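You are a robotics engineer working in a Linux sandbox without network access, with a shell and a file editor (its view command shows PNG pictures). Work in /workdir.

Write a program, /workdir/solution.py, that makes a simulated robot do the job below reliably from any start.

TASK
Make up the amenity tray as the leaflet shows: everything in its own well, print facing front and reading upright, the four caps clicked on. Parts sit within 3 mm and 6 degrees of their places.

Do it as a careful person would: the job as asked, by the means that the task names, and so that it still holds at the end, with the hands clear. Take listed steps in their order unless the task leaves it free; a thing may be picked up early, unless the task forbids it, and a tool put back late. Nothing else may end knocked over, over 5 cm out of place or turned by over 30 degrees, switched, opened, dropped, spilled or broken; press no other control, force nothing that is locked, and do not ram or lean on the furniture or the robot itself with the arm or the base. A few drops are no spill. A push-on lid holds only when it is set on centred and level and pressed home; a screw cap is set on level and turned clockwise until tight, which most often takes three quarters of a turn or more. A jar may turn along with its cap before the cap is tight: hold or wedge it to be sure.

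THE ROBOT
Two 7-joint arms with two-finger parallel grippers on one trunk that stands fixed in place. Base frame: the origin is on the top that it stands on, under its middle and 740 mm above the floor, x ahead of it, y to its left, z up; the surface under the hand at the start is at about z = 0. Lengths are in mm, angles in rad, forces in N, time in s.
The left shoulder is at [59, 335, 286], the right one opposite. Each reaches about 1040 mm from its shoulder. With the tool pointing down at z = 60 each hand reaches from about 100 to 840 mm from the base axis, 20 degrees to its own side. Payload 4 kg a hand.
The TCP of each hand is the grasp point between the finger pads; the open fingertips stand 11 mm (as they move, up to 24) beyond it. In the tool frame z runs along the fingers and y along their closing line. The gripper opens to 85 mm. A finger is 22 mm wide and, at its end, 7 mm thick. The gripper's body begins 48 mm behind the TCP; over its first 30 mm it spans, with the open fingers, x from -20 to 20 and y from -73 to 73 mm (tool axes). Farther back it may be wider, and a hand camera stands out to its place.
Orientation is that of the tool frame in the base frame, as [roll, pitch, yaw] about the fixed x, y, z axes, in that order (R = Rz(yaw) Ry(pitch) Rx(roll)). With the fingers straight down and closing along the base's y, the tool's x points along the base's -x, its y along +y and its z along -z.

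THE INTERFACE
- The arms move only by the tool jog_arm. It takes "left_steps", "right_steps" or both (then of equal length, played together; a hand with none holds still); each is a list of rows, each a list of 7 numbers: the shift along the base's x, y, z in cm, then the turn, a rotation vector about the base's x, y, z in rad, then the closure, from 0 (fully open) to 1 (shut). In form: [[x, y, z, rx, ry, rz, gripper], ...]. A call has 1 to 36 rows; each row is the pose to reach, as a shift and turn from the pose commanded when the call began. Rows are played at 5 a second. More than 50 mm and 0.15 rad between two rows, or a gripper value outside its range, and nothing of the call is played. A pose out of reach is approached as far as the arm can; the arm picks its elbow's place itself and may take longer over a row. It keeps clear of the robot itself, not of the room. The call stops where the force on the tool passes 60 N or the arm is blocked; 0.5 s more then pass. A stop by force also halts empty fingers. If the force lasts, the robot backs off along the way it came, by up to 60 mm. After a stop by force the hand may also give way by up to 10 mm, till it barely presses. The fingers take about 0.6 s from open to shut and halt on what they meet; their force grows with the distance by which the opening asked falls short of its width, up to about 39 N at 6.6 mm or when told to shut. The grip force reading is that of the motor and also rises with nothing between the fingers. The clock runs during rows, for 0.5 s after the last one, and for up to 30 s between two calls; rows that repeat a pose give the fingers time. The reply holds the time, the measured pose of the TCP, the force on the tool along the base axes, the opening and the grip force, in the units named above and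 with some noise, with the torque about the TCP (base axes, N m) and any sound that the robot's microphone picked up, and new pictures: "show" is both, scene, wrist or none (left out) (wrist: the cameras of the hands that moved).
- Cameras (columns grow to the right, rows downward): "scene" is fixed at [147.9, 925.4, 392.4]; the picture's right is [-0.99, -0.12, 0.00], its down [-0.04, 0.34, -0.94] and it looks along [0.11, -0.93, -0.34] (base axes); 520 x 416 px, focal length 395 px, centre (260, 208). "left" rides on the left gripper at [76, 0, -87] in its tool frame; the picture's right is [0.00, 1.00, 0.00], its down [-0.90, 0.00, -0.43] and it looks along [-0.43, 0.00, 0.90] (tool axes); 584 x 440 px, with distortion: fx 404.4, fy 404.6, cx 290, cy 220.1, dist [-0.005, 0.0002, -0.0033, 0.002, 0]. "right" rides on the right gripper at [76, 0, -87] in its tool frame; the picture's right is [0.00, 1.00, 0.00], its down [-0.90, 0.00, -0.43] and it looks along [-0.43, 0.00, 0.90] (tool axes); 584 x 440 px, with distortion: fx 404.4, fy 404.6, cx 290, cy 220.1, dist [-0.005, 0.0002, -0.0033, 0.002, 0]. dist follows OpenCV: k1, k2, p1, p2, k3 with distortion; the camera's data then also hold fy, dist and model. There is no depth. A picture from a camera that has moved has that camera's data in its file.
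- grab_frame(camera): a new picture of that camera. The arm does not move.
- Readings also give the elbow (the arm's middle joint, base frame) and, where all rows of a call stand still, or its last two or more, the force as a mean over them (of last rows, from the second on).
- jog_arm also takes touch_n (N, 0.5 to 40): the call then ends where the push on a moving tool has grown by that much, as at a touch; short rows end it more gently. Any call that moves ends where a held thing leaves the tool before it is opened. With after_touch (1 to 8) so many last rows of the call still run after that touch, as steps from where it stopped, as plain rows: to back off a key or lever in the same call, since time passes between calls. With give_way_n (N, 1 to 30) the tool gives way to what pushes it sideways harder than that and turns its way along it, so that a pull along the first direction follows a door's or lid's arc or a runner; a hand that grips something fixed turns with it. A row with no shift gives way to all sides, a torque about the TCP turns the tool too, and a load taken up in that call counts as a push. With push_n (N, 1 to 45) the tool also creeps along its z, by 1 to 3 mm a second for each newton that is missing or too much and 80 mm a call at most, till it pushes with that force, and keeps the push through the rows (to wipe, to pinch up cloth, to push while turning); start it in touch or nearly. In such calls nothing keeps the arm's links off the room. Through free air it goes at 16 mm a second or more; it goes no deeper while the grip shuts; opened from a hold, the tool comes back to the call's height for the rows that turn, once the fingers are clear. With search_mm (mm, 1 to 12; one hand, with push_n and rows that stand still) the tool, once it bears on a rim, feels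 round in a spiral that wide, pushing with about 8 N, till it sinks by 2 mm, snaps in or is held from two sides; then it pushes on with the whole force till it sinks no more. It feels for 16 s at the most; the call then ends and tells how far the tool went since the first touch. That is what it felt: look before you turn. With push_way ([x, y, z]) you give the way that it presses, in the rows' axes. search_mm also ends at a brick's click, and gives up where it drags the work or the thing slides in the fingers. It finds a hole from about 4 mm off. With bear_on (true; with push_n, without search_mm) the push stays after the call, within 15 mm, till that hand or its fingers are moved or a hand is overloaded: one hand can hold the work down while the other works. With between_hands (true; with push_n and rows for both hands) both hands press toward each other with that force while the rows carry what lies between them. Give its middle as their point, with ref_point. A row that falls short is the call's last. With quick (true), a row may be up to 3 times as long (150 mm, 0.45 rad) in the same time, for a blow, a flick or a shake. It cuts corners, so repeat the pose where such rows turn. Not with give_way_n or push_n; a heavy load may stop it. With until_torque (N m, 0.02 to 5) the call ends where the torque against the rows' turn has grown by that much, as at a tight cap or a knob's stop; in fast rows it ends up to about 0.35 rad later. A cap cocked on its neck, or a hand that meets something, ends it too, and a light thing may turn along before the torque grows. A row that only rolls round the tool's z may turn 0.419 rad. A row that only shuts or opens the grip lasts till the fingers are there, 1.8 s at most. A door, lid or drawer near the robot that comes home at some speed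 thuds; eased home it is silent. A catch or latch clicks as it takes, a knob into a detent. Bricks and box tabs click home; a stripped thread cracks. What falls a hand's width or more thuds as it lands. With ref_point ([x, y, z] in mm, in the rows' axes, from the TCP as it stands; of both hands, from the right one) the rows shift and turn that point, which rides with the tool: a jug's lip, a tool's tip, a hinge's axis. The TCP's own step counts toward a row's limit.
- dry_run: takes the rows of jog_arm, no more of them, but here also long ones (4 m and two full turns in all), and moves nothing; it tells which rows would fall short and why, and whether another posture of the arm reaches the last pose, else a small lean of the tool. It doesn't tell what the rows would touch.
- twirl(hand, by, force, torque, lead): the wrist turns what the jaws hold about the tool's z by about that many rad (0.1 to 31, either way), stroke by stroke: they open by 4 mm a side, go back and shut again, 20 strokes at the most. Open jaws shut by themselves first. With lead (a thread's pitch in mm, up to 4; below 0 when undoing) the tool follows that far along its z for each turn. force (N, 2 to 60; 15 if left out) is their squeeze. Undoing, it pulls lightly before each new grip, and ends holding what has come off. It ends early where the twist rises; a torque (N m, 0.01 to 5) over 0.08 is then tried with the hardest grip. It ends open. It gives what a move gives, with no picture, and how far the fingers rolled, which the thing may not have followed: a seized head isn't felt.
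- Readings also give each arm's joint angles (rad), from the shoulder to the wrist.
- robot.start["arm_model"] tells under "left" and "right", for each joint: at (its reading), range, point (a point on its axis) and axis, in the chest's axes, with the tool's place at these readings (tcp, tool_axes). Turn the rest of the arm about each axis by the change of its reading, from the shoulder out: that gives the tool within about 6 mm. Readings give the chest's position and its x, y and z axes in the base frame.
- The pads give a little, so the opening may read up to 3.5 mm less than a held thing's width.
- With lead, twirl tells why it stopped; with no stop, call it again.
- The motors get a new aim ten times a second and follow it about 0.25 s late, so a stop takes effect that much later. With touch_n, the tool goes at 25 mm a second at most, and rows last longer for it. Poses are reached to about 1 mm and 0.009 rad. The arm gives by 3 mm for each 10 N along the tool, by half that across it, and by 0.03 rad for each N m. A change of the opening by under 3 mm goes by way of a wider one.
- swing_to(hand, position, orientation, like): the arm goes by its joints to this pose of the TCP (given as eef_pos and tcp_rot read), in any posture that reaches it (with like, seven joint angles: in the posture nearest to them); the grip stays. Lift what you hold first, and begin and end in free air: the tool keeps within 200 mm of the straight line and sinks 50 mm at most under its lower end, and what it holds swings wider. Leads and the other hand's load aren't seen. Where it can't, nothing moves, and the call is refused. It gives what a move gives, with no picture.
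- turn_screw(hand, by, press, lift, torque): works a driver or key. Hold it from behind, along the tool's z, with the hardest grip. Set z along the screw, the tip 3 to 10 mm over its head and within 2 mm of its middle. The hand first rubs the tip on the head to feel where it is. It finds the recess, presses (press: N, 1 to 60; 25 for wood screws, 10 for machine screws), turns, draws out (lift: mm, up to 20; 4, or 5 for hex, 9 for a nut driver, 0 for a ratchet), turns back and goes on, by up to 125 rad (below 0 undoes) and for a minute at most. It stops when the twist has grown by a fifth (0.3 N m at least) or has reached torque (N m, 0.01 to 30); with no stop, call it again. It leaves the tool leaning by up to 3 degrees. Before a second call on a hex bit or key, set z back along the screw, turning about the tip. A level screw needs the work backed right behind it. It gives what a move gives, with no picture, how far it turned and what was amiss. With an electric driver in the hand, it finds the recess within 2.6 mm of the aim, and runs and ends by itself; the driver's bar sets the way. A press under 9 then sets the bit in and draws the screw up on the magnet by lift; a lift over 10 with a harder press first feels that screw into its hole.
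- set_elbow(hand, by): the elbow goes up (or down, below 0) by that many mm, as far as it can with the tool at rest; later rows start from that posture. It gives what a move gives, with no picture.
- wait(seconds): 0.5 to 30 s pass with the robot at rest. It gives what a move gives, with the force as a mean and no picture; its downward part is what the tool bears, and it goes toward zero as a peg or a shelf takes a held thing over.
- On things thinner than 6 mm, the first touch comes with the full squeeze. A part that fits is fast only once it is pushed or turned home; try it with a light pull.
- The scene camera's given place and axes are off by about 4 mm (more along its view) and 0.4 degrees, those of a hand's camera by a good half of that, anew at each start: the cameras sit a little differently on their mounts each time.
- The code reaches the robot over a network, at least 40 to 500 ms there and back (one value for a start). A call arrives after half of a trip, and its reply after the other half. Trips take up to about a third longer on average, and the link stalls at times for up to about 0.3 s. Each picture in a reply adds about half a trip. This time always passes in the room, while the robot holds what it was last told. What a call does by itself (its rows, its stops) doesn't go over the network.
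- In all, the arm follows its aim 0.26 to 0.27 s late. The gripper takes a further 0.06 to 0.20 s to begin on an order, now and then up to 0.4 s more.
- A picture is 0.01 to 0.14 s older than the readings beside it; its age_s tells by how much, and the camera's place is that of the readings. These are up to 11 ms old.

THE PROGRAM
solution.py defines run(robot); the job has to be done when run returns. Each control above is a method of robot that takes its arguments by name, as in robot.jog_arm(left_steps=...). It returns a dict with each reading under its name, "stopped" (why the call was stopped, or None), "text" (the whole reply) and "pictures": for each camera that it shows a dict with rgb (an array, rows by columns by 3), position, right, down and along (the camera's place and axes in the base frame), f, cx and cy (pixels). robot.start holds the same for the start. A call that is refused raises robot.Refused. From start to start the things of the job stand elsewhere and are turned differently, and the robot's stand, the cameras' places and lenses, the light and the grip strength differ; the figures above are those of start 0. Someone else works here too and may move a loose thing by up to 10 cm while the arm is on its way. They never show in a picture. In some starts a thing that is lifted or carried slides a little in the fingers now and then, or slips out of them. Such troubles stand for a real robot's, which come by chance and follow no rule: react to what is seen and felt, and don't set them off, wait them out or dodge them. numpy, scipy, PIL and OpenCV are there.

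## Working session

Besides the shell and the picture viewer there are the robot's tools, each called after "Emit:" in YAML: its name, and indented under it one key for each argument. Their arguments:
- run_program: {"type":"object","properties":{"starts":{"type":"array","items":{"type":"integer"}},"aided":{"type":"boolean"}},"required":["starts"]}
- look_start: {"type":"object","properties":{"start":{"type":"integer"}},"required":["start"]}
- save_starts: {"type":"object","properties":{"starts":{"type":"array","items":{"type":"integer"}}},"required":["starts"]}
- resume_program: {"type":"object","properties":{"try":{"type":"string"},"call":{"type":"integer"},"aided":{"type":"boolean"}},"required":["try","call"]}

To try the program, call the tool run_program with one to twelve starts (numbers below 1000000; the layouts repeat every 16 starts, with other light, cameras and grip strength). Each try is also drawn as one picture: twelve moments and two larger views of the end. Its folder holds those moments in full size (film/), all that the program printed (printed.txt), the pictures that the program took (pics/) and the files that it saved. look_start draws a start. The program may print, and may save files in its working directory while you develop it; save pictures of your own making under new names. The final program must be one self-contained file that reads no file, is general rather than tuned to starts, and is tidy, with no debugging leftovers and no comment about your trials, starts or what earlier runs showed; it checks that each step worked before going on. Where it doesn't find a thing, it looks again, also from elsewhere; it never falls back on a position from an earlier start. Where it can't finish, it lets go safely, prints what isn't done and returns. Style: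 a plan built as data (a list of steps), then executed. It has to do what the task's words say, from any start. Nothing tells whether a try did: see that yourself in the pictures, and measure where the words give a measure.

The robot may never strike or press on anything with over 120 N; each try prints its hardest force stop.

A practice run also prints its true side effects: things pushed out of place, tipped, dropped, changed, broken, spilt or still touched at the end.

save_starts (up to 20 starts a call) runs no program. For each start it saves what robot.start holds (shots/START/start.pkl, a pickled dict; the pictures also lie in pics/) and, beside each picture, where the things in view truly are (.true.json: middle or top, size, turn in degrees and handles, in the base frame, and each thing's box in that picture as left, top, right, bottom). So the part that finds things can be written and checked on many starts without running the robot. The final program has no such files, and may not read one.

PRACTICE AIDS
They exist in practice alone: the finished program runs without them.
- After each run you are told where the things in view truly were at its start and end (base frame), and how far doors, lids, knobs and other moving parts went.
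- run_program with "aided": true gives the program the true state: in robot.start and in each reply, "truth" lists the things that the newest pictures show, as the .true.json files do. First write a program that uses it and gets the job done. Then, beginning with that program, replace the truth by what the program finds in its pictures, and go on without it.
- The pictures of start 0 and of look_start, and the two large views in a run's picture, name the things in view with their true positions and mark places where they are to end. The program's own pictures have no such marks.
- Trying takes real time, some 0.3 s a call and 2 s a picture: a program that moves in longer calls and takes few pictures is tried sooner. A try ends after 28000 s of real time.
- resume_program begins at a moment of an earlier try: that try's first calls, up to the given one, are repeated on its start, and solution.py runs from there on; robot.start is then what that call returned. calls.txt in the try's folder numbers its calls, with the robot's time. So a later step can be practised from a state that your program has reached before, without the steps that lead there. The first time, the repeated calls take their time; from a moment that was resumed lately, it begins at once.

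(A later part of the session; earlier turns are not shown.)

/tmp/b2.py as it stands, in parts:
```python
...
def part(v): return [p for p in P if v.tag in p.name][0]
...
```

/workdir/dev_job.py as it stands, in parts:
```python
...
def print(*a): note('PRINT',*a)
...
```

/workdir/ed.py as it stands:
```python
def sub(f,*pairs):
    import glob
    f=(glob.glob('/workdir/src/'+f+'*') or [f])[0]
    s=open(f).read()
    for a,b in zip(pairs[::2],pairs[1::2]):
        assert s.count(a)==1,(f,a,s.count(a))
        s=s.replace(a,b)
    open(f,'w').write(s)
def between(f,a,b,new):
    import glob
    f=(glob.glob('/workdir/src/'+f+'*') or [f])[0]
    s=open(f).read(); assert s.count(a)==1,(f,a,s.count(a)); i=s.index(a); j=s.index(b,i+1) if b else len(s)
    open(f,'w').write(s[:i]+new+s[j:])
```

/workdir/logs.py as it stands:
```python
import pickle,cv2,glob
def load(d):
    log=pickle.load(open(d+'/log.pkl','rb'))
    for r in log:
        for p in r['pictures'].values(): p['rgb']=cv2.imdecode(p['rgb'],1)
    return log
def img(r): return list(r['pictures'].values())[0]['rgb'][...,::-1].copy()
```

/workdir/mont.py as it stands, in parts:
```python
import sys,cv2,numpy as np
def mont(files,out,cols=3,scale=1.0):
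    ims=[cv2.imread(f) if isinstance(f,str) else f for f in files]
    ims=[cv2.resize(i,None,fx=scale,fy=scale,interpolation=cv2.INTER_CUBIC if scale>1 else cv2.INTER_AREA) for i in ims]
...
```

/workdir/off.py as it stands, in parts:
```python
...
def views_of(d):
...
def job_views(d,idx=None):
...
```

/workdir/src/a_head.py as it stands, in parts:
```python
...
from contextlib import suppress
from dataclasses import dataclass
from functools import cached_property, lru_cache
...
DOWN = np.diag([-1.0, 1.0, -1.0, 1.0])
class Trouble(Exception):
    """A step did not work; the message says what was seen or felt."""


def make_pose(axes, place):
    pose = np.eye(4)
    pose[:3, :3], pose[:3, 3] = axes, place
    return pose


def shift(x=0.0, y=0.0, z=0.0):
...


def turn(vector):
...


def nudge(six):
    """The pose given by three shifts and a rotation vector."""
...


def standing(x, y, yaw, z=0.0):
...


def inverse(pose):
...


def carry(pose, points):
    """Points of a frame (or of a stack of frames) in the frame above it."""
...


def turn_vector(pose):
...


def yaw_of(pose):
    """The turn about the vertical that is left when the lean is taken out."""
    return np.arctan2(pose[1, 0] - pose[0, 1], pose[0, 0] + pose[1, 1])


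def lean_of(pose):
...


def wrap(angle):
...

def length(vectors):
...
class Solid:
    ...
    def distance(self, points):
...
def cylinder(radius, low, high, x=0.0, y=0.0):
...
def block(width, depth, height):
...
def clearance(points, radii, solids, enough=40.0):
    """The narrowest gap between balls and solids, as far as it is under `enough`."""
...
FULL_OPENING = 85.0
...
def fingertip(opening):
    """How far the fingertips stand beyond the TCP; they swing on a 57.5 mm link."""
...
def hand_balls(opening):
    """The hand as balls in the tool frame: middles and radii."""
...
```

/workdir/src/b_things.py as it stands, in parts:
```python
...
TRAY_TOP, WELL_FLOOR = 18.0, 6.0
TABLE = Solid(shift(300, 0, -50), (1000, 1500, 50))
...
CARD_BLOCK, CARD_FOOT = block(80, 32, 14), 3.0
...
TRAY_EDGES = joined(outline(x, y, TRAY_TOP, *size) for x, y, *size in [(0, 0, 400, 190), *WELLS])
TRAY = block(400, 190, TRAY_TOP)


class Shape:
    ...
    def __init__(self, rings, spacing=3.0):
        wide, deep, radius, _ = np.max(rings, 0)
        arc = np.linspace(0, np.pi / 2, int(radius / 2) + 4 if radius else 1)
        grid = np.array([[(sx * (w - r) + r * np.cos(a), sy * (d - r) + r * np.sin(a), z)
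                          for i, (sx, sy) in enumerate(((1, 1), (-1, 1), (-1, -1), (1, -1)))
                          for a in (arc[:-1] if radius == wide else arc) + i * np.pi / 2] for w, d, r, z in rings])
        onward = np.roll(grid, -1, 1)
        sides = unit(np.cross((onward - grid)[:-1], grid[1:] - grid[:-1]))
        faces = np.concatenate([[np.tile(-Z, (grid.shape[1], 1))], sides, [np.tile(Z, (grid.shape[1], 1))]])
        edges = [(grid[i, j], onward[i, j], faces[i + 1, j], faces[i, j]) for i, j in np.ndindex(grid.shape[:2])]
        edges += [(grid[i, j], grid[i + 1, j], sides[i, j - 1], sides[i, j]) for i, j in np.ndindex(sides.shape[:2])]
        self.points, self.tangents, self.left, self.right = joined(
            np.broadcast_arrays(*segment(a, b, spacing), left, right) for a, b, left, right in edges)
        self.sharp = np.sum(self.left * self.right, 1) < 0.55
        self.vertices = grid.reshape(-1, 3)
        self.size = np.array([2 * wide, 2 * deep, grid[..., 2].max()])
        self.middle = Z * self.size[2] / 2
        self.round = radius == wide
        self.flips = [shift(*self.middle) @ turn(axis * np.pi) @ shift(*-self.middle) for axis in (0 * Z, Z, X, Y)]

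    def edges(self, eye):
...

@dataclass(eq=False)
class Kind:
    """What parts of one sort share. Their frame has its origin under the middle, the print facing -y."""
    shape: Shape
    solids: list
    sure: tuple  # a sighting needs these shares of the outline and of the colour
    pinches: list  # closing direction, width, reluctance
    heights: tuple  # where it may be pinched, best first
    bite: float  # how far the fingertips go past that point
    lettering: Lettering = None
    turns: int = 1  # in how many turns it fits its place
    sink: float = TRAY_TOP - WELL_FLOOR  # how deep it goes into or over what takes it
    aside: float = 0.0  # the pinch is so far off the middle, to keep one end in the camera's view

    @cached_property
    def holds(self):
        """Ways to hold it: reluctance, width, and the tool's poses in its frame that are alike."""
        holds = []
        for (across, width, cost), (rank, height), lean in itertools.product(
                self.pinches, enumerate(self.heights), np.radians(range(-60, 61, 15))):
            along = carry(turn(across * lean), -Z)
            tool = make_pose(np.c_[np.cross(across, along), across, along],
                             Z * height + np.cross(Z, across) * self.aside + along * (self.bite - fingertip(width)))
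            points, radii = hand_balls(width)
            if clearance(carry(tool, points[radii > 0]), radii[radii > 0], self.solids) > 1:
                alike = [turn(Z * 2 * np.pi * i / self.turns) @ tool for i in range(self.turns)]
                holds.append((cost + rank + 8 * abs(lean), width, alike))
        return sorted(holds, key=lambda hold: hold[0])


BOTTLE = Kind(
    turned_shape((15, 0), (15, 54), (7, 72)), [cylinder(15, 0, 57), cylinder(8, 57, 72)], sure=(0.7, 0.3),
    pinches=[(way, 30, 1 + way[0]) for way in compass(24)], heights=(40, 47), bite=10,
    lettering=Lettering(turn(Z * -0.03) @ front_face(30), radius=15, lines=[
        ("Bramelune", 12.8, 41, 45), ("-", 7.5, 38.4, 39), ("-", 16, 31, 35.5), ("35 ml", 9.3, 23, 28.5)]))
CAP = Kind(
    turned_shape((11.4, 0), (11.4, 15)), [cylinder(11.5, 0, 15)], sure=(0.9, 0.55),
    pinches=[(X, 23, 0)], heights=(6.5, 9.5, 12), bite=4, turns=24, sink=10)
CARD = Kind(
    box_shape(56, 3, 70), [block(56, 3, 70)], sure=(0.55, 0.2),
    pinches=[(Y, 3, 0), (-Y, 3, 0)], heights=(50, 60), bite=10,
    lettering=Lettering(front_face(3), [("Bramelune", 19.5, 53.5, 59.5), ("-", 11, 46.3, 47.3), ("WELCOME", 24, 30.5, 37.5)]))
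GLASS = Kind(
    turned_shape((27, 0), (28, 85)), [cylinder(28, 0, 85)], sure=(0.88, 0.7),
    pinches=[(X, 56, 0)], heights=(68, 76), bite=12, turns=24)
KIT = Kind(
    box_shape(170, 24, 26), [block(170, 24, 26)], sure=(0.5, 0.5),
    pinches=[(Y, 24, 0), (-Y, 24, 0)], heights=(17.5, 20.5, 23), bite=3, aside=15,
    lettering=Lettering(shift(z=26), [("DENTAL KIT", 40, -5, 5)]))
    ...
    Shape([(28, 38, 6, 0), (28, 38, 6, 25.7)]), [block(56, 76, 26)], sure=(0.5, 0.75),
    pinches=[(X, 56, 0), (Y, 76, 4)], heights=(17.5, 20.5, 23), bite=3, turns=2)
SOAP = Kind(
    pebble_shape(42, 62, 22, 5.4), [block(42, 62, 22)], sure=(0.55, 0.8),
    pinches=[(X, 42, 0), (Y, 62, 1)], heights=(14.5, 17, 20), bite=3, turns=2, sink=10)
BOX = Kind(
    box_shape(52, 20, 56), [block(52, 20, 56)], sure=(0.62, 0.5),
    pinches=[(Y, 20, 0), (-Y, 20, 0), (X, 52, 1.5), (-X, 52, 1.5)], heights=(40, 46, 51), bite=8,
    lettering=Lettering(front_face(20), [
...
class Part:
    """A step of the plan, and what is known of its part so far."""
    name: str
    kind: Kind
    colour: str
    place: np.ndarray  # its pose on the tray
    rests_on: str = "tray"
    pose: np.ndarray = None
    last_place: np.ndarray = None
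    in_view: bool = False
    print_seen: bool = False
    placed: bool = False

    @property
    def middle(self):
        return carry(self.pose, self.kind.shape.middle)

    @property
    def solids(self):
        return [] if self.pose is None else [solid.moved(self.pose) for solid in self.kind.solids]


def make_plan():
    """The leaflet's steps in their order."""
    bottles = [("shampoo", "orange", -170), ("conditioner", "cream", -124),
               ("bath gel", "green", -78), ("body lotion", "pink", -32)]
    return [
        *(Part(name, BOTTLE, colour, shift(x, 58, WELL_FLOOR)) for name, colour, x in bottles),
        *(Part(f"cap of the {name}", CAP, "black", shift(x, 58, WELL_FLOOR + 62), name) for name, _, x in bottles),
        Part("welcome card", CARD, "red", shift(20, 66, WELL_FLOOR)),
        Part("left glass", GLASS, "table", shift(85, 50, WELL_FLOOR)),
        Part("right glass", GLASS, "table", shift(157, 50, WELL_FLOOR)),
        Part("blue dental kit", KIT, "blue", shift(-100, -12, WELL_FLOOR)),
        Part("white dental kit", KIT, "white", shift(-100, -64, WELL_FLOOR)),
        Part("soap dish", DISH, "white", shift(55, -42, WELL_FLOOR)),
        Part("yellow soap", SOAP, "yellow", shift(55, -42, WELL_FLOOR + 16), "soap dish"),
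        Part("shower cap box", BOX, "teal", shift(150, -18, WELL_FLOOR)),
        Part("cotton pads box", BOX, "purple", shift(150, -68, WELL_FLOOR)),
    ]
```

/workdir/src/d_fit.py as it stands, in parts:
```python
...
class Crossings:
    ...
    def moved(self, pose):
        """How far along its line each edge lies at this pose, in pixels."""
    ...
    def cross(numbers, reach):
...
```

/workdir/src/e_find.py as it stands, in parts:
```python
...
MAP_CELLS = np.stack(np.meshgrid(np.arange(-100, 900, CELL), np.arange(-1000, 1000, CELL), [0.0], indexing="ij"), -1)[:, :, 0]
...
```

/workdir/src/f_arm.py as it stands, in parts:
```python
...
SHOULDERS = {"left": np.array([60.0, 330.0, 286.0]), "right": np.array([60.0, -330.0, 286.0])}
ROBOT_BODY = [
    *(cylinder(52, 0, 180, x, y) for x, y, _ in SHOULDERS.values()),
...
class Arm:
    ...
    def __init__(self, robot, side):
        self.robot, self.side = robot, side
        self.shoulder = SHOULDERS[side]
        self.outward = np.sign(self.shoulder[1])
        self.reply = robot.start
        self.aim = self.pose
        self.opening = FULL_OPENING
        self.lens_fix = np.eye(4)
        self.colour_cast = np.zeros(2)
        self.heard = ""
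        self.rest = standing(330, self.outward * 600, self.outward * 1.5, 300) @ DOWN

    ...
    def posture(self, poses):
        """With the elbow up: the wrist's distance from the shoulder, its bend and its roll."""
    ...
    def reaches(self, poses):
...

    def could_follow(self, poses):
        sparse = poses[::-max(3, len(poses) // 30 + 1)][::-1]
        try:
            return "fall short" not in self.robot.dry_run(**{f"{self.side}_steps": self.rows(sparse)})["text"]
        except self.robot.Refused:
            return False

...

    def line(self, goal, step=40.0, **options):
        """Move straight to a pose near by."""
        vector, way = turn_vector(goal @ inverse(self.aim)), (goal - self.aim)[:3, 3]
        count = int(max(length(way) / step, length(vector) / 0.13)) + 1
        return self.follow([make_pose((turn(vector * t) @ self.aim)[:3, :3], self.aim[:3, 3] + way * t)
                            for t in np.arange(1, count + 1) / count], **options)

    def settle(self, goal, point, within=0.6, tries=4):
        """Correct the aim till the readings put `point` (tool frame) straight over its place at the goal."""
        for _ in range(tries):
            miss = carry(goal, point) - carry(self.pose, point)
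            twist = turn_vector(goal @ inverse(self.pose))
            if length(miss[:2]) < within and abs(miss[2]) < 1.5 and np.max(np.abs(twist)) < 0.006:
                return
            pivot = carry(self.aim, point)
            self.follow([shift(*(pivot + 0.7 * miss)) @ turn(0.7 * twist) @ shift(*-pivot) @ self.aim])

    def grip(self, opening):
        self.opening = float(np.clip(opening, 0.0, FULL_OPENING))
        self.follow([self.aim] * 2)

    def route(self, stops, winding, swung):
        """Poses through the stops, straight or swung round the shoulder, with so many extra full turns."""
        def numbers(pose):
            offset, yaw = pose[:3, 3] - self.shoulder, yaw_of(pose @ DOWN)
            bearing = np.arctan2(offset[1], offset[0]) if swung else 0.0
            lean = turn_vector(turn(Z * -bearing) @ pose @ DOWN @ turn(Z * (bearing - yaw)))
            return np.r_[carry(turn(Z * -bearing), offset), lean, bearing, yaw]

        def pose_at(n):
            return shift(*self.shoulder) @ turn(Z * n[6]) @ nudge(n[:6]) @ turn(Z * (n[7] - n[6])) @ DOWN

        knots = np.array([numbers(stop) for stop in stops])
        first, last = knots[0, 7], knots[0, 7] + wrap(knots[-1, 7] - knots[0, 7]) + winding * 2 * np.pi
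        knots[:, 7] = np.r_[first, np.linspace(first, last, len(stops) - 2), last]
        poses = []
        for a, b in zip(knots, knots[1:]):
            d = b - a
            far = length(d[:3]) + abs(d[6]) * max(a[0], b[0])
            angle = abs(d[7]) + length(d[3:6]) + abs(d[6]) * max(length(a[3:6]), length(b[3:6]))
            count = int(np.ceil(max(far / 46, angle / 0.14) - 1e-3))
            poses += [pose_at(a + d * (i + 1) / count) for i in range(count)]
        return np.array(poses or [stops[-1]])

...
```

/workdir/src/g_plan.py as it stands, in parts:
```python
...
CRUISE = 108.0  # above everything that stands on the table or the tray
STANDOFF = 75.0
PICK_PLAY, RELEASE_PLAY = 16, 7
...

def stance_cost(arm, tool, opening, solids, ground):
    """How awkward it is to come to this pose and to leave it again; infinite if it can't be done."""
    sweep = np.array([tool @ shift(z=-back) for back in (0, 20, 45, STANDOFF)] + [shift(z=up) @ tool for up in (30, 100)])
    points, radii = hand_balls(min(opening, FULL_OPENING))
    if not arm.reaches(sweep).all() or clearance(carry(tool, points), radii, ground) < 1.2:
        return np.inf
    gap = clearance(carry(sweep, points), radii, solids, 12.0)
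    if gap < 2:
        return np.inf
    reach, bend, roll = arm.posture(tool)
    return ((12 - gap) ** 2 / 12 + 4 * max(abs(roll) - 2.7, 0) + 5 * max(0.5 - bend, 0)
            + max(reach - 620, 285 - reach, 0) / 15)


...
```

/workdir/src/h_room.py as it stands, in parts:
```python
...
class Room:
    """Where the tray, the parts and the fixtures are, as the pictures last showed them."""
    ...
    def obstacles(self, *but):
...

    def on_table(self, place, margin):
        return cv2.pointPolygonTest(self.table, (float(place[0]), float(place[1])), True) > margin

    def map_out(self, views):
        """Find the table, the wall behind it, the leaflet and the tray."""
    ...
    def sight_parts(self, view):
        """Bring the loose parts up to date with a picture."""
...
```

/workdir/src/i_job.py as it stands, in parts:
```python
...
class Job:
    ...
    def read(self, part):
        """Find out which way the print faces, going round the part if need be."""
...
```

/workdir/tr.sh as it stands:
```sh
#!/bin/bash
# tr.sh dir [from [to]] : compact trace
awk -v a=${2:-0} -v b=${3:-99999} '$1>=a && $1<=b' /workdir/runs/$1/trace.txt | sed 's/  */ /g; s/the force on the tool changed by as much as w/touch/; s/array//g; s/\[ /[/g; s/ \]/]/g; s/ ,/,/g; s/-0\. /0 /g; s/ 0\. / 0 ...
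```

```bash
cd /workdir
python3 - <<'E'
exec(open('off.py').read())
for d in sorted(glob.glob('runs/010_*')+glob.glob('runs/009_*')):
    log=pickle.load(open(d+'/log.pkl','rb'))
    ty=[t['yaw'] for t in log[0]['truth'] if 'tray' in t['name']][0]
    out=[]
    for n in ('shampoo','conditioner','bath gel','body lotion'):
        seq=[]
        for r in log:
            for t in r.get('truth') or []:
                if n in t['name'] and t['foot_top_z'][0]>3:
                    e=int(round(np.degrees(wrap(np.radians(t['yaw']-ty)))))
                    k=(e,'h' if t['foot_top_z'][0]>8 else '')
                    if not seq or seq[-1][0]!=k: seq.append((k,r['call'],r['tag']))
        out.append(' '.join('%d%s@%d%s'%(*k,c,'' if tag==n else '*' if n in tag else '('+tag+')') for k,c,tag in seq))
    print(d[5:],' | '.join(out))
E
./tr.sh 010_start4 | grep -A14 "= cap of the body" | cut -c1-180;  ./tr.sh 010_start0 | grep -A14 "= cap of the bath" | cut -c1-180
```

```text
009_start0 -1h@67 -1@74 | 0h@92 0@100 | 1h@118 1@125 2@214* | -1h@148 0@156
009_start1 1h@60 1@68 0@178* | -2h@87 -2@96 -4@196* | 0h@118 0@126 1@212* | 1h@147 1@155 2@232*
009_start4  |  |  | 
010_start0 0h@67 0@73 | 0h@91 -1@99 | 3h@117 4@124 | 0h@147 0@153
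010_start2 1h@63 0@71 1@180* 0@213(cap of the bath gel) 1@340(white dental kit) | -1h@94 -1@100 | 2h@126 2@133 0@213* | 0h@151 0@158
010_start3  |  |  | 
010_start4  |  | -1h@164 -1@170 -2@198(body lotion) | 0h@188 6@198 7@235*
010_start5  | 0h@83 0@90 1@162* | 0h@109 0@118 | 0h@136 0@142 1@197*
010_start6 1h@69 0@74 | 0h@96 1@102 0@188* |  | 0h@135 0@143
010_start7 1h@66 1@73 2@181* | 0h@97 0@103 1@195* | 0h@126 0@132 1@212* | 1h@151 1@160 0@227*
010_start8 0h@73 0@81 -1@188* | -1h@105 -1@111 -2@210* | -1h@131 -1@140 -2@227* | 0h@159 0@168 1@244*
 219 56 ===== cap of the body lotion t=430.2
 219 56 hold ('left', 23, ([210.15, 431.93, 26.83, 42.81, -5.64, 159.78]), ([7.07, -7.07, 26.83, 35.16, -14.56, 131.21]))
 221 57 sight [199.74 434.12 0 0 0 0.] moved [-0.75 -0.4 0.] mark 1.11 sup 1.00 TRUE-EST [0.3 -0.1 0.5] yaw 52.0 tilt 0
 228 58 load [0.16 0.03 0.31 -0.71 -0.72 -0.] sup 0.90 w 22.70 TRUE-EST [-0.4 0.1 0.1] yaw 22.2 tilt 1
 228 58 tray [-0.2 0.19 -0.] 0.83
 231 58 move {'touch_n': 3} [0.25 0.42 1.01 -0.07 0.18 0.28] w 22.70 touch {'clock': 454.6}
 232 58 move {'push_n': 28} [0.41 0.39 -4.84 0.63 0.61 0.33] w 22.30 {'clock': 456.9, 'heard': 'snap'}
 235 59 tray [-0.09 0.07 -0.01] 0.89
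 235 59 sight [377.47 80.9 68. 0 0 -83.47] moved [1.09 -1.46 0.] mark 0.95 sup 0.85 TRUE-EST [0.5 1.1 -0.5] yaw 27.5 tilt 0
 235 59 ===== welcome card t=462.2
 238 60 sight [478.64 18.45 3. 0 0 -110.71] moved [-0.06 -0.3 -0.07] mark 1.72 sup 0.94 TRUE-EST [0.4 0.6 0.] yaw -0.3 tilt 0
 238 60 sight [478.65 18.45 3. 0 0 -110.73] moved [0.88 -3.76 1.27] mark 1.72 sup 0.94 TRUE-EST [0.4 0.6 -0.] yaw -0.3 tilt 0
 238 60 sight [478.64 18.45 3. 0 0 -110.73] moved [-0.28 0.92 1.27] mark 1.72 sup 0.94 TRUE-EST [0.4 0.6 -0.] yaw -0.3 tilt 0
 238 60 sight [478.64 18.45 3. 0 0 -110.72] moved [2.08 -8.58 1.28] mark 1.72 sup 0.94 TRUE-EST [0.4 0.6 -0.] yaw -0.3 tilt 0
 238 60 print [0. 0 0.] 0.85 TRUE-EST [0.4 0.6 0.] yaw -0.3 tilt 0
 194 49 ===== cap of the bath gel t=300.9
 194 49 hold ('left', 23, ([240.81, 331.84, 26.83, 35.16, -14.56, 131.21]), ([8.66, -5., 26.83, 39., -10.45, 145.55]))
 196 50 sight [232.44 339.33 0 0 0 0.] moved [-1.3 0.41 0.] mark 1.11 sup 1.00 TRUE-EST [9.6 -64.3 0.5] yaw 89.0 tilt 0
 196 50 sight [240.98 274.48 0 0 0 0.] moved [0.07 0.21 0.] mark 1.11 sup 1.00 TRUE-EST [1. 0.5 0.5] yaw 89.0 tilt 0
 203 51 load [0.05 -0.12 -0.09 -0.38 -0.65 0.] sup 0.62 w 22.40 TRUE-EST [-15.5 89.8 -25.1] yaw -157.4 tilt 0
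 203 51 tray [-0.34 -0.06 -0.06] 0.96
 205 51 move {'touch_n': 3} [0.47 -0.23 0.99 0.32 0.2 0.15] w 22.40 touch {'clock': 320.9}
 206 51 move {'push_n': 28} [1.15 0.74 -0.72 0.84 0.43 0.23] w 22.40 {'clock': 323.1, 'heard': 'snap'}
 209 52 tray [0.37 -0.18 0.02] 0.92
 209 52 sight [386.09 44.73 68. 0 0 -76.68] moved [0.65 -0.53 0.] mark 1.11 sup 1.00 TRUE-EST [-14.1 91.3 -0.5] yaw -157.3 tilt 0
 209 52 ===== cap of the body lotion t=328.3
 209 52 hold ('right', 23, ([240.99, 274.48, 26.51, -0., -0., -90.]), ([0., 0., 26.51, 0., 0., -0.]))
 213 53 sight [242.94 274.24 0 0 0 0.] moved [1.94 -0.24 0.] mark 1.08 sup 0.98 TRUE-EST [-0.9 0.8 0.5] yaw 89.0 tilt 0
 213 53 sight [242.95 274.24 0 0 0 0.] moved [-0.71 0.12 0.] mark 1.08 sup 0.98 TRUE-EST [-0.9 0.8 0.5] yaw 89.0 tilt 0
 221 54 load [0.19 0.16 1.67 0 0.51 -0.] sup 0.44 w 22.80 TRUE-EST [-0.4 -1.2 -2.1] yaw 179.3 tilt 0
```

```bash
cd /workdir && ./tr.sh 010_start4 170 198 | grep -v "sight.* 0 0 0 0.\]" | cut -c1-180;  ./tr.sh 010_start0 100 124 | grep -v "sight.* 0 0 0 0.\]" | cut -c1-180; for s in 0 2 4 5 6 7 8; do ./tr.sh 010_start$s | grep -E "push_n" | cut -c1-150; done
```

```text
 173 47 tray [-0.23 -0.23 0.12] 0.92
 173 47 sight [377.99 128.69 6. 0 0 -90.02] moved [-0.71 0 0.] mark 1.29 sup 0.90 TRUE-EST [0. 0.3 0.] yaw -1.0 tilt 0
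 173 47 print [0. 0 -2.] 0.64 TRUE-EST [0. 0.3 0.] yaw 1.0 tilt 0
 173 47 ===== body lotion t=327.8
 176 48 print [0. 0 -50.] 0.69 TRUE-EST [-0.3 -0.2 0.] yaw 1.0 tilt 0
 179 49 sight [508.96 482. 0 0 0 -50.] moved [0.57 0.33 0.] mark 1.28 sup 0.90 TRUE-EST [-1. 0 0.] yaw 1.0 tilt 0
 179 49 print [0. 0 1.5] 0.74 TRUE-EST [-1. 0 0.] yaw -0.5 tilt 0
 179 49 hold ('left', 30, ([508.96, 482., 53.54, 0., 0., 101.5]), ([0., 0., 53.54, 0., 0., 150.]))
 181 50 sight [508.41 482.05 0 0 0 -48.5] moved [-0.41 -0.38 0.] mark 1.20 sup 0.84 TRUE-EST [-0.4 -0.1 0.] yaw -0.5 tilt 0
 188 51 load [-0.42 0.72 0.25 0.33 0.54 0.] sup 0.82 w 30.00 TRUE-EST [-0.2 0 -0.7] yaw 0.1 tilt 0
 188 51 tray [0.35 0.29 0.08] 0.95
 194 51 move {'touch_n': 3} [0.8 0.38 10.25 -0.07 -0.09 0.37] w 30.00 touch {'clock': 360.4}
 195 51 move {'push_n': 8, 'search_mm': 3} [-0.97 0.48 -0.05 -0.11 0.19 3.92] w 30.00 {'clock': 378.2, ' first touch': [-0.3, 1.4, -0.2]}
 102 30 tray [0.38 0.23 0.02] 0.90
 102 30 sight [378.97 90.99 6. 0 0 -81.14] moved [0.6 -0.44 0.] mark 1.33 sup 0.93 TRUE-EST [0. 0 0.] yaw -0.9 tilt 0
 102 30 print [0. 0 0.5] 0.50 TRUE-EST [0. 0 0.] yaw -1.4 tilt 0
 102 30 ===== bath gel t=169.1
 105 31 print [0. 0 28.5] 0.79 TRUE-EST [0.7 -1.8 0.] yaw -0.5 tilt 0
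 108 32 sight [440.89 364.23 0 0 0 28.5] moved [-0.61 -0.27 0.] mark 1.22 sup 0.85 TRUE-EST [1.1 -1.2 0.] yaw -0.5 tilt 0
 108 32 print [0. 0 -1.5] 0.70 TRUE-EST [1.1 -1.2 0.] yaw 1.0 tilt 0
 108 32 hold ('left', 30, ([440.89, 364.23, 53.54, 0., 0., 177.]), ([0., 0., 53.54, 0., 0., 150.]))
 110 33 sight [440.91 363.33 0 0 0 27.] moved [-0.39 -0.82 0.] mark 1.20 sup 0.84 TRUE-EST [1.1 -0.3 0.] yaw 1.0 tilt 0
 117 34 load [-0.22 -0.51 -3.07 0.02 -0.07 0.] sup 0.78 w 29.30 TRUE-EST [-0.2 -0.5 -0.] yaw 3.1 tilt 0
 117 34 tray [0.05 -0.09 -0.04] 0.97
 121 34 move {'touch_n': 3} [0.25 0 2.63 0.2 0.43 -0.03] w 29.30 touch {'clock': 198.7}
 172 45 move {'push_n': 28} [0.61 1.37 -1.28 0.2 -0.1 -0.15] w 22.70 {'clock': 269.4, 'heard': 'snap'}
 191 48 move {'push_n': 8, 'search_mm': 3} [0.56 0.07 -0.7 0.08 -0.04 0.09] w 22.80 it sank and bears again, or is held from two {'clock': 296.4, ' fi
 206 51 move {'push_n': 28} [1.15 0.74 -0.72 0.84 0.43 0.23] w 22.40 {'clock': 323.1, 'heard': 'snap'}
 225 54 move {'push_n': 28} [-3.62 1.14 1.47 0.09 0.45 0.3] w 22.80 {'clock': 355.8, 'heard': 'snap'}
 244 58 move {'push_n': 8, 'search_mm': 3} [0.52 0.18 1.41 -0.37 -0.33 -0.03] w 3.00 it sank and bears again, or is held from two {'clock': 386.9, ' f
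 285 65 move {'push_n': 8, 'search_mm': 3} [-1.37 -0.85 0.42 -1.29 -0.98 2.71] w 55.60 it sank and bears again, or is held from two {'clock': 464.3, '
 312 69 move {'push_n': 8, 'search_mm': 3} [-1.6 -1.57 1.09 0.2 -1.48 0.06] w 22.00 it sank and bears again, or is held from two {'clock': 520.7, ' fi
 455 95 move {'push_n': 8, 'search_mm': 3} [-2.3 -0.22 0.77 -0.3 0.44 0.08] w 17.00 it sank and bears again, or is held from two {'clock': 747.2, ' fi
 177 45 move {'push_n': 28} [0.68 0.57 -5.74 0.04 0.01 -0.21] w 23.00 {'clock': 336.3, 'heard': 'snap'}
 192 48 move {'push_n': 8, 'search_mm': 3} [1.9 1.05 0.11 -0.25 0.03 0.17] w 22.70 it sank and bears again, or is held from two {'clock': 371.4, ' fir
 210 51 move {'push_n': 28} [1.65 0.57 -5.09 0.7 0.58 0.17] w 22.70 {'clock': 407.3, 'heard': 'snap'}
 231 54 move {'push_n': 28} [-1.34 2.14 -4.93 0.09 0.34 0.11] w 22.80 {'clock': 448.2, 'heard': 'snap'}
 337 76 move {'push_n': 8, 'search_mm': 3} [-2.53 -1.06 -3.28 0.08 -0.42 0.58] w 23.60 {'clock': 685.2, ' first touch': [-0.6, 2.8, -0.9]}
 195 51 move {'push_n': 8, 'search_mm': 3} [-0.97 0.48 -0.05 -0.11 0.19 3.92] w 30.00 {'clock': 378.2, ' first touch': [-0.3, 1.4, -0.2]}
 216 55 move {'push_n': 28} [0.45 0.75 -6.2 0.09 -0.35 -0.16] w 22.50 {'clock': 424.9, 'heard': 'snap'}
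 232 58 move {'push_n': 28} [0.41 0.39 -4.84 0.63 0.61 0.33] w 22.30 {'clock': 456.9, 'heard': 'snap'}
 352 78 move {'push_n': 8, 'search_mm': 3} [-1. -0.48 -2.18 0.32 -0.3 -0.04] w 23.50 it sank and bears again, or is held from two {'clock': 672.9, ' f
 368 81 move {'push_n': 8, 'search_mm': 3} [0.99 0.71 -0.26 0.01 -0.08 -0.35] w 55.80 it sank and bears again, or is held from two {'clock': 707.1, ' 
 159 43 move {'push_n': 8, 'search_mm': 3} [0.25 -0.48 0.04 0.16 0.12 0.01] w 22.70 it sank and bears again, or is held from two {'clock': 311.9, ' fi
 177 46 move {'push_n': 28} [1.24 0.38 -2.47 0.22 -0.02 0.18] w 22.70 {'clock': 348.8, 'heard': 'snap'}
 194 49 move {'push_n': 8, 'search_mm': 3} [1.45 -1.17 0.49 -0.31 0.09 -0.25] w 22.90 it sank and bears again, or is held from two {'clock': 384.4, ' 
 215 53 move {'push_n': 8, 'search_mm': 3} [-1.24 0.2 -0.49 0.5 -0.01 0.64] w 2.80 it sank and bears again, or is held from two {'clock': 434.5, ' fir
 305 71 move {'push_n': 8, 'search_mm': 3} [-0.73 -2.47 -6.25 0.32 -0.24 -0.27] w 21.10 {'clock': 619.4, ' first touch': [-3.0, 1.1, -0.2]}
 323 74 move {'push_n': 8, 'search_mm': 3} [0.13 -3.52 2.02 -0.99 0.02 -0.15] w 56.00 it sank and bears again, or is held from two {'clock': 658.8, ' 
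 161 42 move {'push_n': 28} [2.28 1.08 -5.4 0.32 -0.28 -0.2] w 22.90 {'clock': 298.4, 'heard': 'snap'}
 185 45 move {'push_n': 28} [-1.86 0.19 -5.67 -0.1 0.66 0.] w 22.60 {'clock': 339.4, 'heard': 'snap'}
 202 48 move {'push_n': 8, 'search_mm': 3} [-0.26 -1.17 -0.35 -0.09 0.33 0.18] w 22.80 it sank and bears again, or is held from two {'clock': 368.7, '
 223 52 move {'push_n': 8, 'search_mm': 3} [-0.11 -0.47 2.71 1.32 0 -0.45] w 2.80 it sank and bears again, or is held from two {'clock': 404.8, ' firs
 178 46 move {'push_n': 28} [-3.85 1.49 -3.83 0.26 0.76 0.21] w 22.70 {'clock': 305.5, 'heard': 'snap'}
 192 49 move {'push_n': 28} [-2.36 1.19 -3.12 0.2 0.12 -0.2] w 22.90 {'clock': 329.9, 'heard': 'snap'}
 209 52 move {'push_n': 28} [-2.51 1.84 -3.76 0.21 -0.09 0.1] w 22.10 {'clock': 358.1, 'heard': 'snap'}
 224 55 move {'push_n': 28} [-2.53 1.54 -3.32 0.26 0.23 -0.09] w 22.70 {'clock': 383.8, 'heard': 'snap'}
 242 59 move {'push_n': 8, 'search_mm': 3} [0.95 -0.45 0.27 1.63 -0.11 -0.02] w 2.60 it sank and bears again, or is held from two {'clock': 421.8, ' f
 339 79 move {'push_n': 8, 'search_mm': 3} [0.17 -0.29 -0.21 0.1 0.04 0.33] w 56.20 it sank and bears again, or is held from two {'clock': 600.2, ' fi
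 165 42 move {'push_n': 8, 'search_mm': 3} [0.36 0.97 0.08 0.09 0.71 -0.03] w 29.60 it sank and bears again, or is held from two {'clock': 291.1, ' fi
 185 46 move {'push_n': 8, 'search_mm': 3} [-0.18 0.74 -1.61 -0.19 0.17 0.14] w 22.90 it sank and bears again, or is held from two {'clock': 331.4, ' 
 207 49 move {'push_n': 8, 'search_mm': 3} [-1.35 0.74 0.49 -0.09 -0.07 -0.18] w 21.90 it sank and bears again, or is held from two {'clock': 369.9, '
 224 52 move {'push_n': 28} [-2.13 1.12 -4.69 0.09 0.51 0.19] w 22.30 {'clock': 397.5, 'heard': 'snap'}
 241 55 move {'push_n': 28} [-1.17 0.53 -4.57 0.38 0.58 0.12] w 22.70 {'clock': 428.1, 'heard': 'snap'}
 263 59 move {'push_n': 8, 'search_mm': 3} [0.4 -0.22 0.19 1.09 0.2 -0.08] w 2.80 it sank and bears again, or is held from two {'clock': 469.6, ' firs
 337 70 move {'push_n': 8, 'search_mm': 3} [0.67 -0.98 -2.19 -0.2 -0.07 -0.14] w 23.80 it sank and bears again, or is held from two {'clock': 595.6, '
```

```bash
cd /workdir && cp -r src /tmp/src_010 && cat > /tmp/e.py <<'E'
exec(open('ed.py').read())
sub('a_','''    """A step did not work; the message says what was seen or felt."""
''','''    """A step did not work; the message says what was seen or felt."""


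class NoWay(Trouble):
    """A hand cannot get to a pose, and has not set out for it."""
''','from dataclasses import dataclass','from dataclasses import dataclass, field')

sub('b_','''        self.flips = [shift(*self.middle) @ turn(axis * np.pi) @ shift(*-self.middle) for axis in (0 * Z, Z, X, Y)]
''','''        self.flips = [shift(*self.middle) @ flip @ shift(*-self.middle) for flip in QUARTER_TURNS
                      if np.allclose(np.abs(carry(flip, self.size)), self.size, atol=4.1)]  # these hardly change its outline

    def foot(self, pose):
        """The height of its lowest point."""
        return carry(pose, self.vertices)[:, 2].min()
''','''TRAY = block(400, 190, TRAY_TOP)
''','''TRAY = block(400, 190, TRAY_TOP)
QUARTER_TURNS = [make_pose(axes, 0.0) for axes in Rotation.create_group("O").as_matrix()]
''')
between('b_','''    aside: float = 0.0''','''BOTTLE = Kind(''','''    aside: float = 0.0  # the pinch is so far off the middle, to keep one end in the camera's view
    squeeze: float = 12.0  # the opening asked falls so far short of its width; cartons bear little

    @cached_property
    def grasps(self):
        """Ways to hold it: reluctance, width, and the tool's pose in its frame."""
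        grasps = []
        for (across, width, cost), (rank, height), angle in itertools.product(
                self.pinches, enumerate(self.heights), np.radians(range(0, 360, 15))):
            along = carry(turn(across * angle), Y if across[2] else -Z)
            tool = make_pose(np.c_[np.cross(across, along), across, along],
                             Z * height + np.cross(Z, across) * self.aside + along * (self.bite - fingertip(width)))
            points, radii = hand_balls(width)
            if clearance(carry(tool, points[radii > 0]), radii[radii > 0], self.solids) > 1:
                grasps.append((cost + rank, width, tool))
        return grasps

    @cached_property
    def rests(self):
        """Ways to rest on a level, with its middle over the origin, and how many holds each is from upright."""
        rests = []
        for way in (0 * Z, X, -X, Y, -Y, 2 * X):
            pose = turn(way * np.pi / 2) @ shift(*-self.shape.middle)
            direct = any(np.allclose(way, across) for across, _, _ in self.pinches)
            rests.append((int(way.any()) * (2 - direct), shift(z=-self.shape.foot(pose)) @ pose))
        return rests


def both_ways(*pinches):
    return [(sign * across, width, cost) for across, width, cost in pinches for sign in (1, -1)]


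''')
sub('b_',
'pinches=[(X, 23, 0)], heights=(6.5, 9.5, 12), bite=4, turns=24, sink=10)','pinches=both_ways((X, 23, 0)), heights=(6.5, 9.5), bite=4, turns=24, sink=10, squeeze=23)',
'pinches=[(Y, 3, 0), (-Y, 3, 0)]','pinches=both_ways((Y, 3, 0), (X, 56, 6))',
'pinches=[(X, 56, 0)], heights=(68, 76)','pinches=both_ways((X, 56, 0)), heights=(68, 76, 55)',
'pinches=[(Y, 24, 0), (-Y, 24, 0)], heights=(17.5, 20.5, 23), bite=3, aside=15,','pinches=both_ways((Y, 24, 0), (Z, 26, 0)), heights=(17.5, 20.5, 23), bite=3, aside=15, squeeze=4.5,',
'pinches=[(X, 56, 0), (Y, 76, 4)]','pinches=both_ways((X, 56, 0), (Y, 76, 4))',
'pinches=[(X, 42, 0), (Y, 62, 1)]','pinches=both_ways((X, 42, 0), (Y, 62, 1))',
'pinches=[(Y, 20, 0), (-Y, 20, 0), (X, 52, 1.5), (-X, 52, 1.5)], heights=(40, 46, 51), bite=8,','pinches=both_ways((Y, 20, 0), (X, 52, 1.5)), heights=(40, 46, 51), bite=8, squeeze=4.5,',
'''            tool = make_pose(np.c_[np.cross(across, along), across, along],
                             Z * height + np.cross(Z, across) * self.aside + along * (self.bite - fingertip(width)))
''','''            point = self.shape.middle if across[2] else Z * height + np.cross(Z, across) * self.aside
            tool = make_pose(np.c_[np.cross(across, along), across, along], point + along * (self.bite - fingertip(width)))
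''',
'''    placed: bool = False
''','''    placed: bool = False
    failed_holds: list = field(default_factory=list)
''')

# ---- arm
between('f_','''    def could_follow(''','''    def line(''','''    def could_follow(self, poses, onward=()):
        sparse = [*poses[::-max(3, len(poses) // 30 + 1)][::-1], *onward]
        try:
            return "fall short" not in self.robot.dry_run(**{f"{self.side}_steps": self.rows(sparse)})["text"]
        except self.robot.Refused:
            return False

    def follow(self, poses, **options):
        """Play one row for each pose; the options hold for the last call. Gives why it stopped, or None."""
        poses = list(poses)
        while poses:
            rows = self.rows(poses[:36])
            count = next((i for i, row in enumerate(rows) if length(np.array(row[3:6])) > 3.0), len(rows))
            aim, poses = poses[count - 1], poses[count:]
            try:
                self.reply = self.robot.jog_arm(**{f"{self.side}_steps": rows[:count]}, **({} if poses else options))
            except self.robot.Refused as refusal:
                raise Trouble(str(refusal)) from refusal
            self.heard += str(self.reply.get("heard") or "")
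            miss = max(length((self.pose - aim)[:3, 3]), 100 * angle_between(self.pose, aim))
            self.aim = self.pose if miss > 3 or self.reply["stopped"] else aim
            if miss > 8 or self.reply["stopped"]:
                return self.reply["stopped"] or "the arm fell short"
        return None

''')
between('f_','''    def settle(''','''    def grip(''','''    def settle(self, goal, point, within=0.6, tries=4):
        """Correct the aim till the readings put `point` (tool frame) straight over its place at the goal."""
        for _ in range(tries):
            miss = carry(goal, point) - carry(self.pose, point)
            twist = turn_vector(goal @ inverse(self.pose))
            if length(miss) > 6 or length(twist) > 0.06:
                raise Trouble("the hand did not get where it should be")
            if length(miss[:2]) < within and abs(miss[2]) < 1.5 and np.max(np.abs(twist)) < 0.006:
                return
            pivot = carry(self.aim, point)
            self.follow([shift(*(pivot + 0.7 * miss)) @ turn(0.7 * twist) @ shift(*-pivot) @ self.aim])

''')
between('f_','''    def route(''',None,'''    @property
    def grips_something(self):
        return self.read("width") > self.opening + 1.2

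    @property
    def twist(self):
        """How far the upper arm has wound up about its own axis."""
        return abs(self.read("joint angles")[2])

    def unwind(self):
        """Swing to the rest pose, in the posture that leaves the joints most room."""
        with suppress(self.robot.Refused):
            self.reply = self.robot.swing_to(
                hand=self.side, position=self.rest[:3, 3].tolist(), like=REST_JOINTS,
                orientation=Rotation.from_matrix(self.rest[:3, :3]).as_euler("xyz").tolist())
            self.aim = self.pose

    def route(self, stops, winding=0, swung=False, step=46):
        """Poses through the stops, straight or swung round the shoulder, with so many extra full turns."""
        def numbers(pose):
            offset, yaw = pose[:3, 3] - self.shoulder, yaw_of(pose @ DOWN)
            bearing = np.arctan2(offset[1], offset[0]) if swung else 0.0
            lean = turn_vector(turn(Z * -bearing) @ pose @ DOWN @ turn(Z * (bearing - yaw)))
            return np.r_[carry(turn(Z * -bearing), offset), lean, bearing, yaw]

        def pose_at(n):
            return shift(*self.shoulder) @ turn(Z * n[6]) @ nudge(n[:6]) @ turn(Z * (n[7] - n[6])) @ DOWN

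        knots, poses = [numbers(stop) for stop in stops], [stops[0]]
        for a, b in zip(knots, knots[1:]):
            d = b - a
            d[7] = wrap(d[7]) + winding * 2 * np.pi
            far = length(d[:3]) + abs(d[6]) * max(a[0], b[0])
            angle = abs(d[7]) + length(d[3:6]) + abs(d[6]) * max(length(a[3:6]), length(b[3:6]))
            count = int(np.ceil(max(far / step, angle / 0.14) - 1e-3))
            poses += [pose_at(a + d * (i + 1) / count) for i in range(count)]
        return np.array(poses)

    def roll_needed(self, poses):
        """The farthest that the last joint would have to go on a route that begins about where the hand is."""
        roll = np.unwrap(self.posture(poses)[2])
        roll += 2 * np.pi * np.round((self.read("joint angles")[6] - roll[0]) / (2 * np.pi))
        return max(abs(roll[-1]), np.max(np.abs(roll)) - 0.8)


''')
sub('f_','''ROBOT_BODY = [''','''REST_JOINTS = [-0.8, 0.2, 0.0, 1.6, 0.0, 1.3, 2.0]
ROBOT_BODY = [''','standing(330, self.outward * 600, self.outward * 1.5, 300)','standing(330, self.outward * 600, self.outward * 1.9, 330)')
sub('a_','''def yaw_of(pose):''','''def angle_between(pose, other):
    return length(turn_vector(pose @ inverse(other)))


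def yaw_of(pose):''')

between('g_','def stance_cost(',None,'''@dataclass
class Hold:
    """A way to take a part to a target: the tool's pose in the part's frame at either end."""
    arm: Arm
    width: float
    first: np.ndarray
    last: np.ndarray  # differs from the first by a turn that the part's symmetry allows
    target: np.ndarray


def stance_cost(arm, tool, opening, solids, ground):
    """How awkward it is to come to this pose and to leave it again; infinite if it can't be done."""
    if tool[2, 2] > -0.24 or abs(tool[2, 1]) > 0.6:
        return np.inf
    sweep = np.array([tool @ shift(z=-back) for back in (0, 20, 45, STANDOFF)] + [shift(z=up) @ tool for up in (30, 100)])
    points, radii = hand_balls(min(opening, FULL_OPENING))
    if not arm.reaches(sweep).all() or clearance(carry(tool, points), radii, ground) < 1.2:
        return np.inf
    gap = clearance(carry(sweep, points), radii, solids, 12.0)
    if gap < 2:
        return np.inf
    reach, bend, roll = arm.posture(tool)
    return ((12 - gap) ** 2 / 12 + 4 * lean_of(tool @ DOWN) + 4 * max(abs(roll) - 2.6, 0) + 5 * max(0.5 - bend, 0)
            + max(reach - 620, 285 - reach, 0) / 15)


def drawn_up(kind, grasp, width, pose):
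    """The grasp, drawn up the part as far as keeps the fingertips clear of what the part lies on."""
    points, radii = hand_balls(width)
    lack = kind.shape.foot(pose) + 1.3 - carry(pose @ grasp, points[radii == 0])[:, 2].min()
    up = pose[2, :3] - grasp[:3, 1] * (pose[2, :3] @ grasp[:3, 1])
    return shift(*up * max(lack, 0) / max(up @ up, 0.1)) @ grasp


def choose_hold(arms, part, targets, solids, ground):
    """The least awkward hold that takes the part to one of the targets (pairs of cost and pose), or None."""
    kind = part.kind

    def easiest(arm, pose, grasp, opening, shunned=()):
        count = kind.turns if abs(pose[2, 2]) > 0.99 else 1
        twins = [turn(Z * 2 * np.pi * i / count) for i in range(count)]
        costs = [stance_cost(arm, pose @ twin @ grasp, opening, solids, ground) for twin in twins]
        costs = [cost + 0.1 * angle_between(pose @ twin @ grasp, arm.aim)
                 + sum(1 + 8 * np.exp(-(angle_between(twin @ grasp, hold.first) / 0.5) ** 2)
                       for hold in shunned if hold.arm is arm) if cost < np.inf else cost
                 for cost, twin in zip(costs, twins)]
        return min(costs), twins[np.argmin(costs)]

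    picks = []
    for (reluctance, width, grasp), arm in itertools.product(kind.grasps, arms):
        grasp = drawn_up(kind, grasp, width, part.pose)
        cost, twin = easiest(arm, part.pose, grasp, width + PICK_PLAY, part.failed_holds)
        picks.append((reluctance + cost + max(-arm.outward * part.middle[1], 0) / 100, arm, width, grasp, twin))
    best, lowest = None, np.inf
    for (extra, target), (cost, arm, width, grasp, twin) in itertools.product(targets, sorted(picks, key=lambda p: p[0])):
        if cost + extra < lowest:
            grasp = drawn_up(kind, grasp, width, target)
            more, last_twin = easiest(arm, target, grasp, width + RELEASE_PLAY)
            if (cost + extra + more < lowest
                    and stance_cost(arm, part.pose @ twin @ grasp, width + PICK_PLAY, solids, ground) < np.inf):
                best, lowest = Hold(arm, width, twin @ grasp, last_twin @ grasp, target), cost + extra + more
    return best


def clear_routes(arm, start, goal, solids, load=()):
    """Lists of poses that take the hand, and the edges of its load, clear of everything to the goal."""
    points, radii = hand_balls(round(max(arm.opening, arm.read("width"))))
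    points, radii = np.vstack([points, *load]), np.r_[radii, np.zeros(len(load))]

    def is_clear(poses, ends, margin):
        needed = min(clearance(carry(poses[ends], points), radii, solids, 16.0) - 1, margin)
        return arm.reaches(poses[2:]).all() and clearance(carry(poses, points), radii, solids, 16.0) >= needed

    def exits(pose, level, margin):
        """Ways up to a level and, if need be, on to the open lane down the middle of the table."""
        for share, back in itertools.product((0, 0.5, 1), (0, STANDOFF)):
            drawn = pose @ shift(z=-back)
            up = shift(z=max(level - np.min(carry(drawn, points)[:, 2] - radii), 0)) @ drawn
            poses = arm.route([pose, drawn, up, shift(x=share * (LANE - carry(up, -120 * Z)[0])) @ up])
            if is_clear(poses, [0], margin):
                yield poses

    direct = arm.route([start, goal], step=20)
    if len(direct) < 6 and is_clear(direct, [0, -1], 12):
        yield direct
    for margin, level in itertools.product((12, 3), (CRUISE, CRUISE + 70, 290, 380)):
        pairs = itertools.product(exits(start, level, margin), exits(goal, level, margin))
        for (out, back), swung, winding in itertools.product(
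                sorted(pairs, key=lambda pair: sum(map(len, pair))), (False, True), (0, -1, 1)):
            across = arm.route([out[-1], back[-1]], winding, swung)
            poses = np.concatenate([out, across[1:], back[::-1][1:]])
            if arm.roll_needed(poses) < 3.3 and is_clear(across, [0, -1], margin):
                yield poses


''')
sub('g_','STANDOFF = 75.0','LANE, STANDOFF = 380.0, 75.0')

sub('h_','''    def on_table(''','''    def mates(self, part):
        """The parts that this one rests on or carries when the tray is made up."""
        return [other for other in self.parts if other.placed and (other.name == part.rests_on or other.rests_on == part.name)]

    def surroundings(self, part):
        """What a hand has to keep away from as it handles a part, and what its fingertips may come close to."""
        mates = self.mates(part)
        return self.obstacles(part, *mates), [TABLE, TRAY.moved(self.tray), *(s for mate in mates for s in mate.solids)]

    def free_spots(self, part):
        """Places on the table with room round them, in easy reach of a hand that also reaches the part's goal."""
        spots = np.array([spot for spot in MAP_CELLS[::8, ::8].reshape(-1, 3) if self.on_table(spot, 100)])
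        strays = [cylinder(120, 0, 90, *other.last_place[:2]) for other in self.parts
                  if other.pose is None and other.last_place is not None]
        room = np.min([solid.distance(spots + 5 * Z) for solid in self.solids(part) + strays], 0)
        goal = carry(self.tray, part.place[:3, 3])
        strain = np.min([np.abs(length((spots - shoulder)[:, :2]) - 430) + 5 * max(length((goal - shoulder)[:2]) - 620, 0)
                         for shoulder in SHOULDERS.values()], 0)
        cost = strain + 0.4 * length(spots - part.middle) - 3 * np.minimum(room, 150)
        cost[room < part.kind.shape.size.max() / 2 + 30] = np.inf
        for _ in range(4):
            spot = spots[np.argmin(cost)]
            if cost.min() < np.inf:
                yield spot
            cost[length(spots - spot) < 200] = np.inf

    def stages(self, part):
        """Where the part could be set down for a new hold, as pairs of cost and pose; upright is cheapest."""
        stages = []
        if part.kind is CARD:
            stages = [(0, solid.pose @ standing(0, 0, yaw, CARD_FOOT - solid.pose[2, 3]))
                      for solid in self.card_block for yaw in (0, np.pi)]
        for (number, spot), (holds, rest), yaw in itertools.product(
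                enumerate(self.free_spots(part)), part.kind.rests, np.radians(range(0, 360, 45))):
            if np.abs(rest[:2, :3] @ part.kind.shape.size).min() > 10:
                stages.append((30 * holds + 2 * number, standing(*spot[:2], yaw) @ rest))
        return sorted(stages, key=lambda stage: stage[0])

    def on_table(''')
E
python3 /tmp/e.py && cat > /tmp/rooms.py <<'E'
exec(open('off.py').read())
out={}
for d in ['runs/010_start%d'%s for s in (0,2,3,4,5,6,7,8)]+['runs/009_start1']+['runs/007_start%d'%s for s in (10,12,15)]:
    room=Room(make_plan())
    if '007' in d: vs=[v for v in views_of(d) if v.tag=='survey']; room.map_out(vs)
    else: vs=list(job_views(d,range(10)).values()); k=vs[0].room; room.tray,room.table,room.fixtures=k.tray,k.table,k.fixtures
    for v in vs: room.sight_parts(v)
    out[d.split('start')[1]]=dict(tray=room.tray,table=room.table,fixtures=[(s.pose,s.half,s.radius) for s in room.fixtures],block=[(s.pose,s.half,s.radius) for s in room.card_block],poses={p.name:p.pose for p in room.parts})
    print(d,len(room.fixtures),[p.name for p in room.parts if p.pose is None],room.table[:,0].min(0),room.table[:,0].max(0))
pickle.dump(out,open('rooms.pkl','wb'))
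E
python3 /tmp/rooms.py
```

```text
runs/010_start0 11 [] [ -72. -752.] [780. 652.]
runs/010_start2 11 [] [ -72. -800.] [780. 604.]
runs/010_start3 11 [] [ -72. -752.] [784. 652.]
runs/010_start4 11 [] [ -72. -648.] [772. 748.]
runs/010_start5 11 [] [ -68. -748.] [780. 652.]
runs/010_start6 11 [] [-100. -852.] [732. 552.]
runs/010_start7 11 [] [ -68. -848.] [776. 548.]
runs/010_start8 11 [] [ -68. -800.] [776. 604.]
runs/009_start1 11 [] [ -68. -748.] [780. 652.]
runs/007_start10 11 [] [ -68. -948.] [784. 452.]
runs/007_start12 11 [] [ -68. -548.] [780. 852.]
runs/007_start15 11 [] [-100. -900.] [732. 504.]
```

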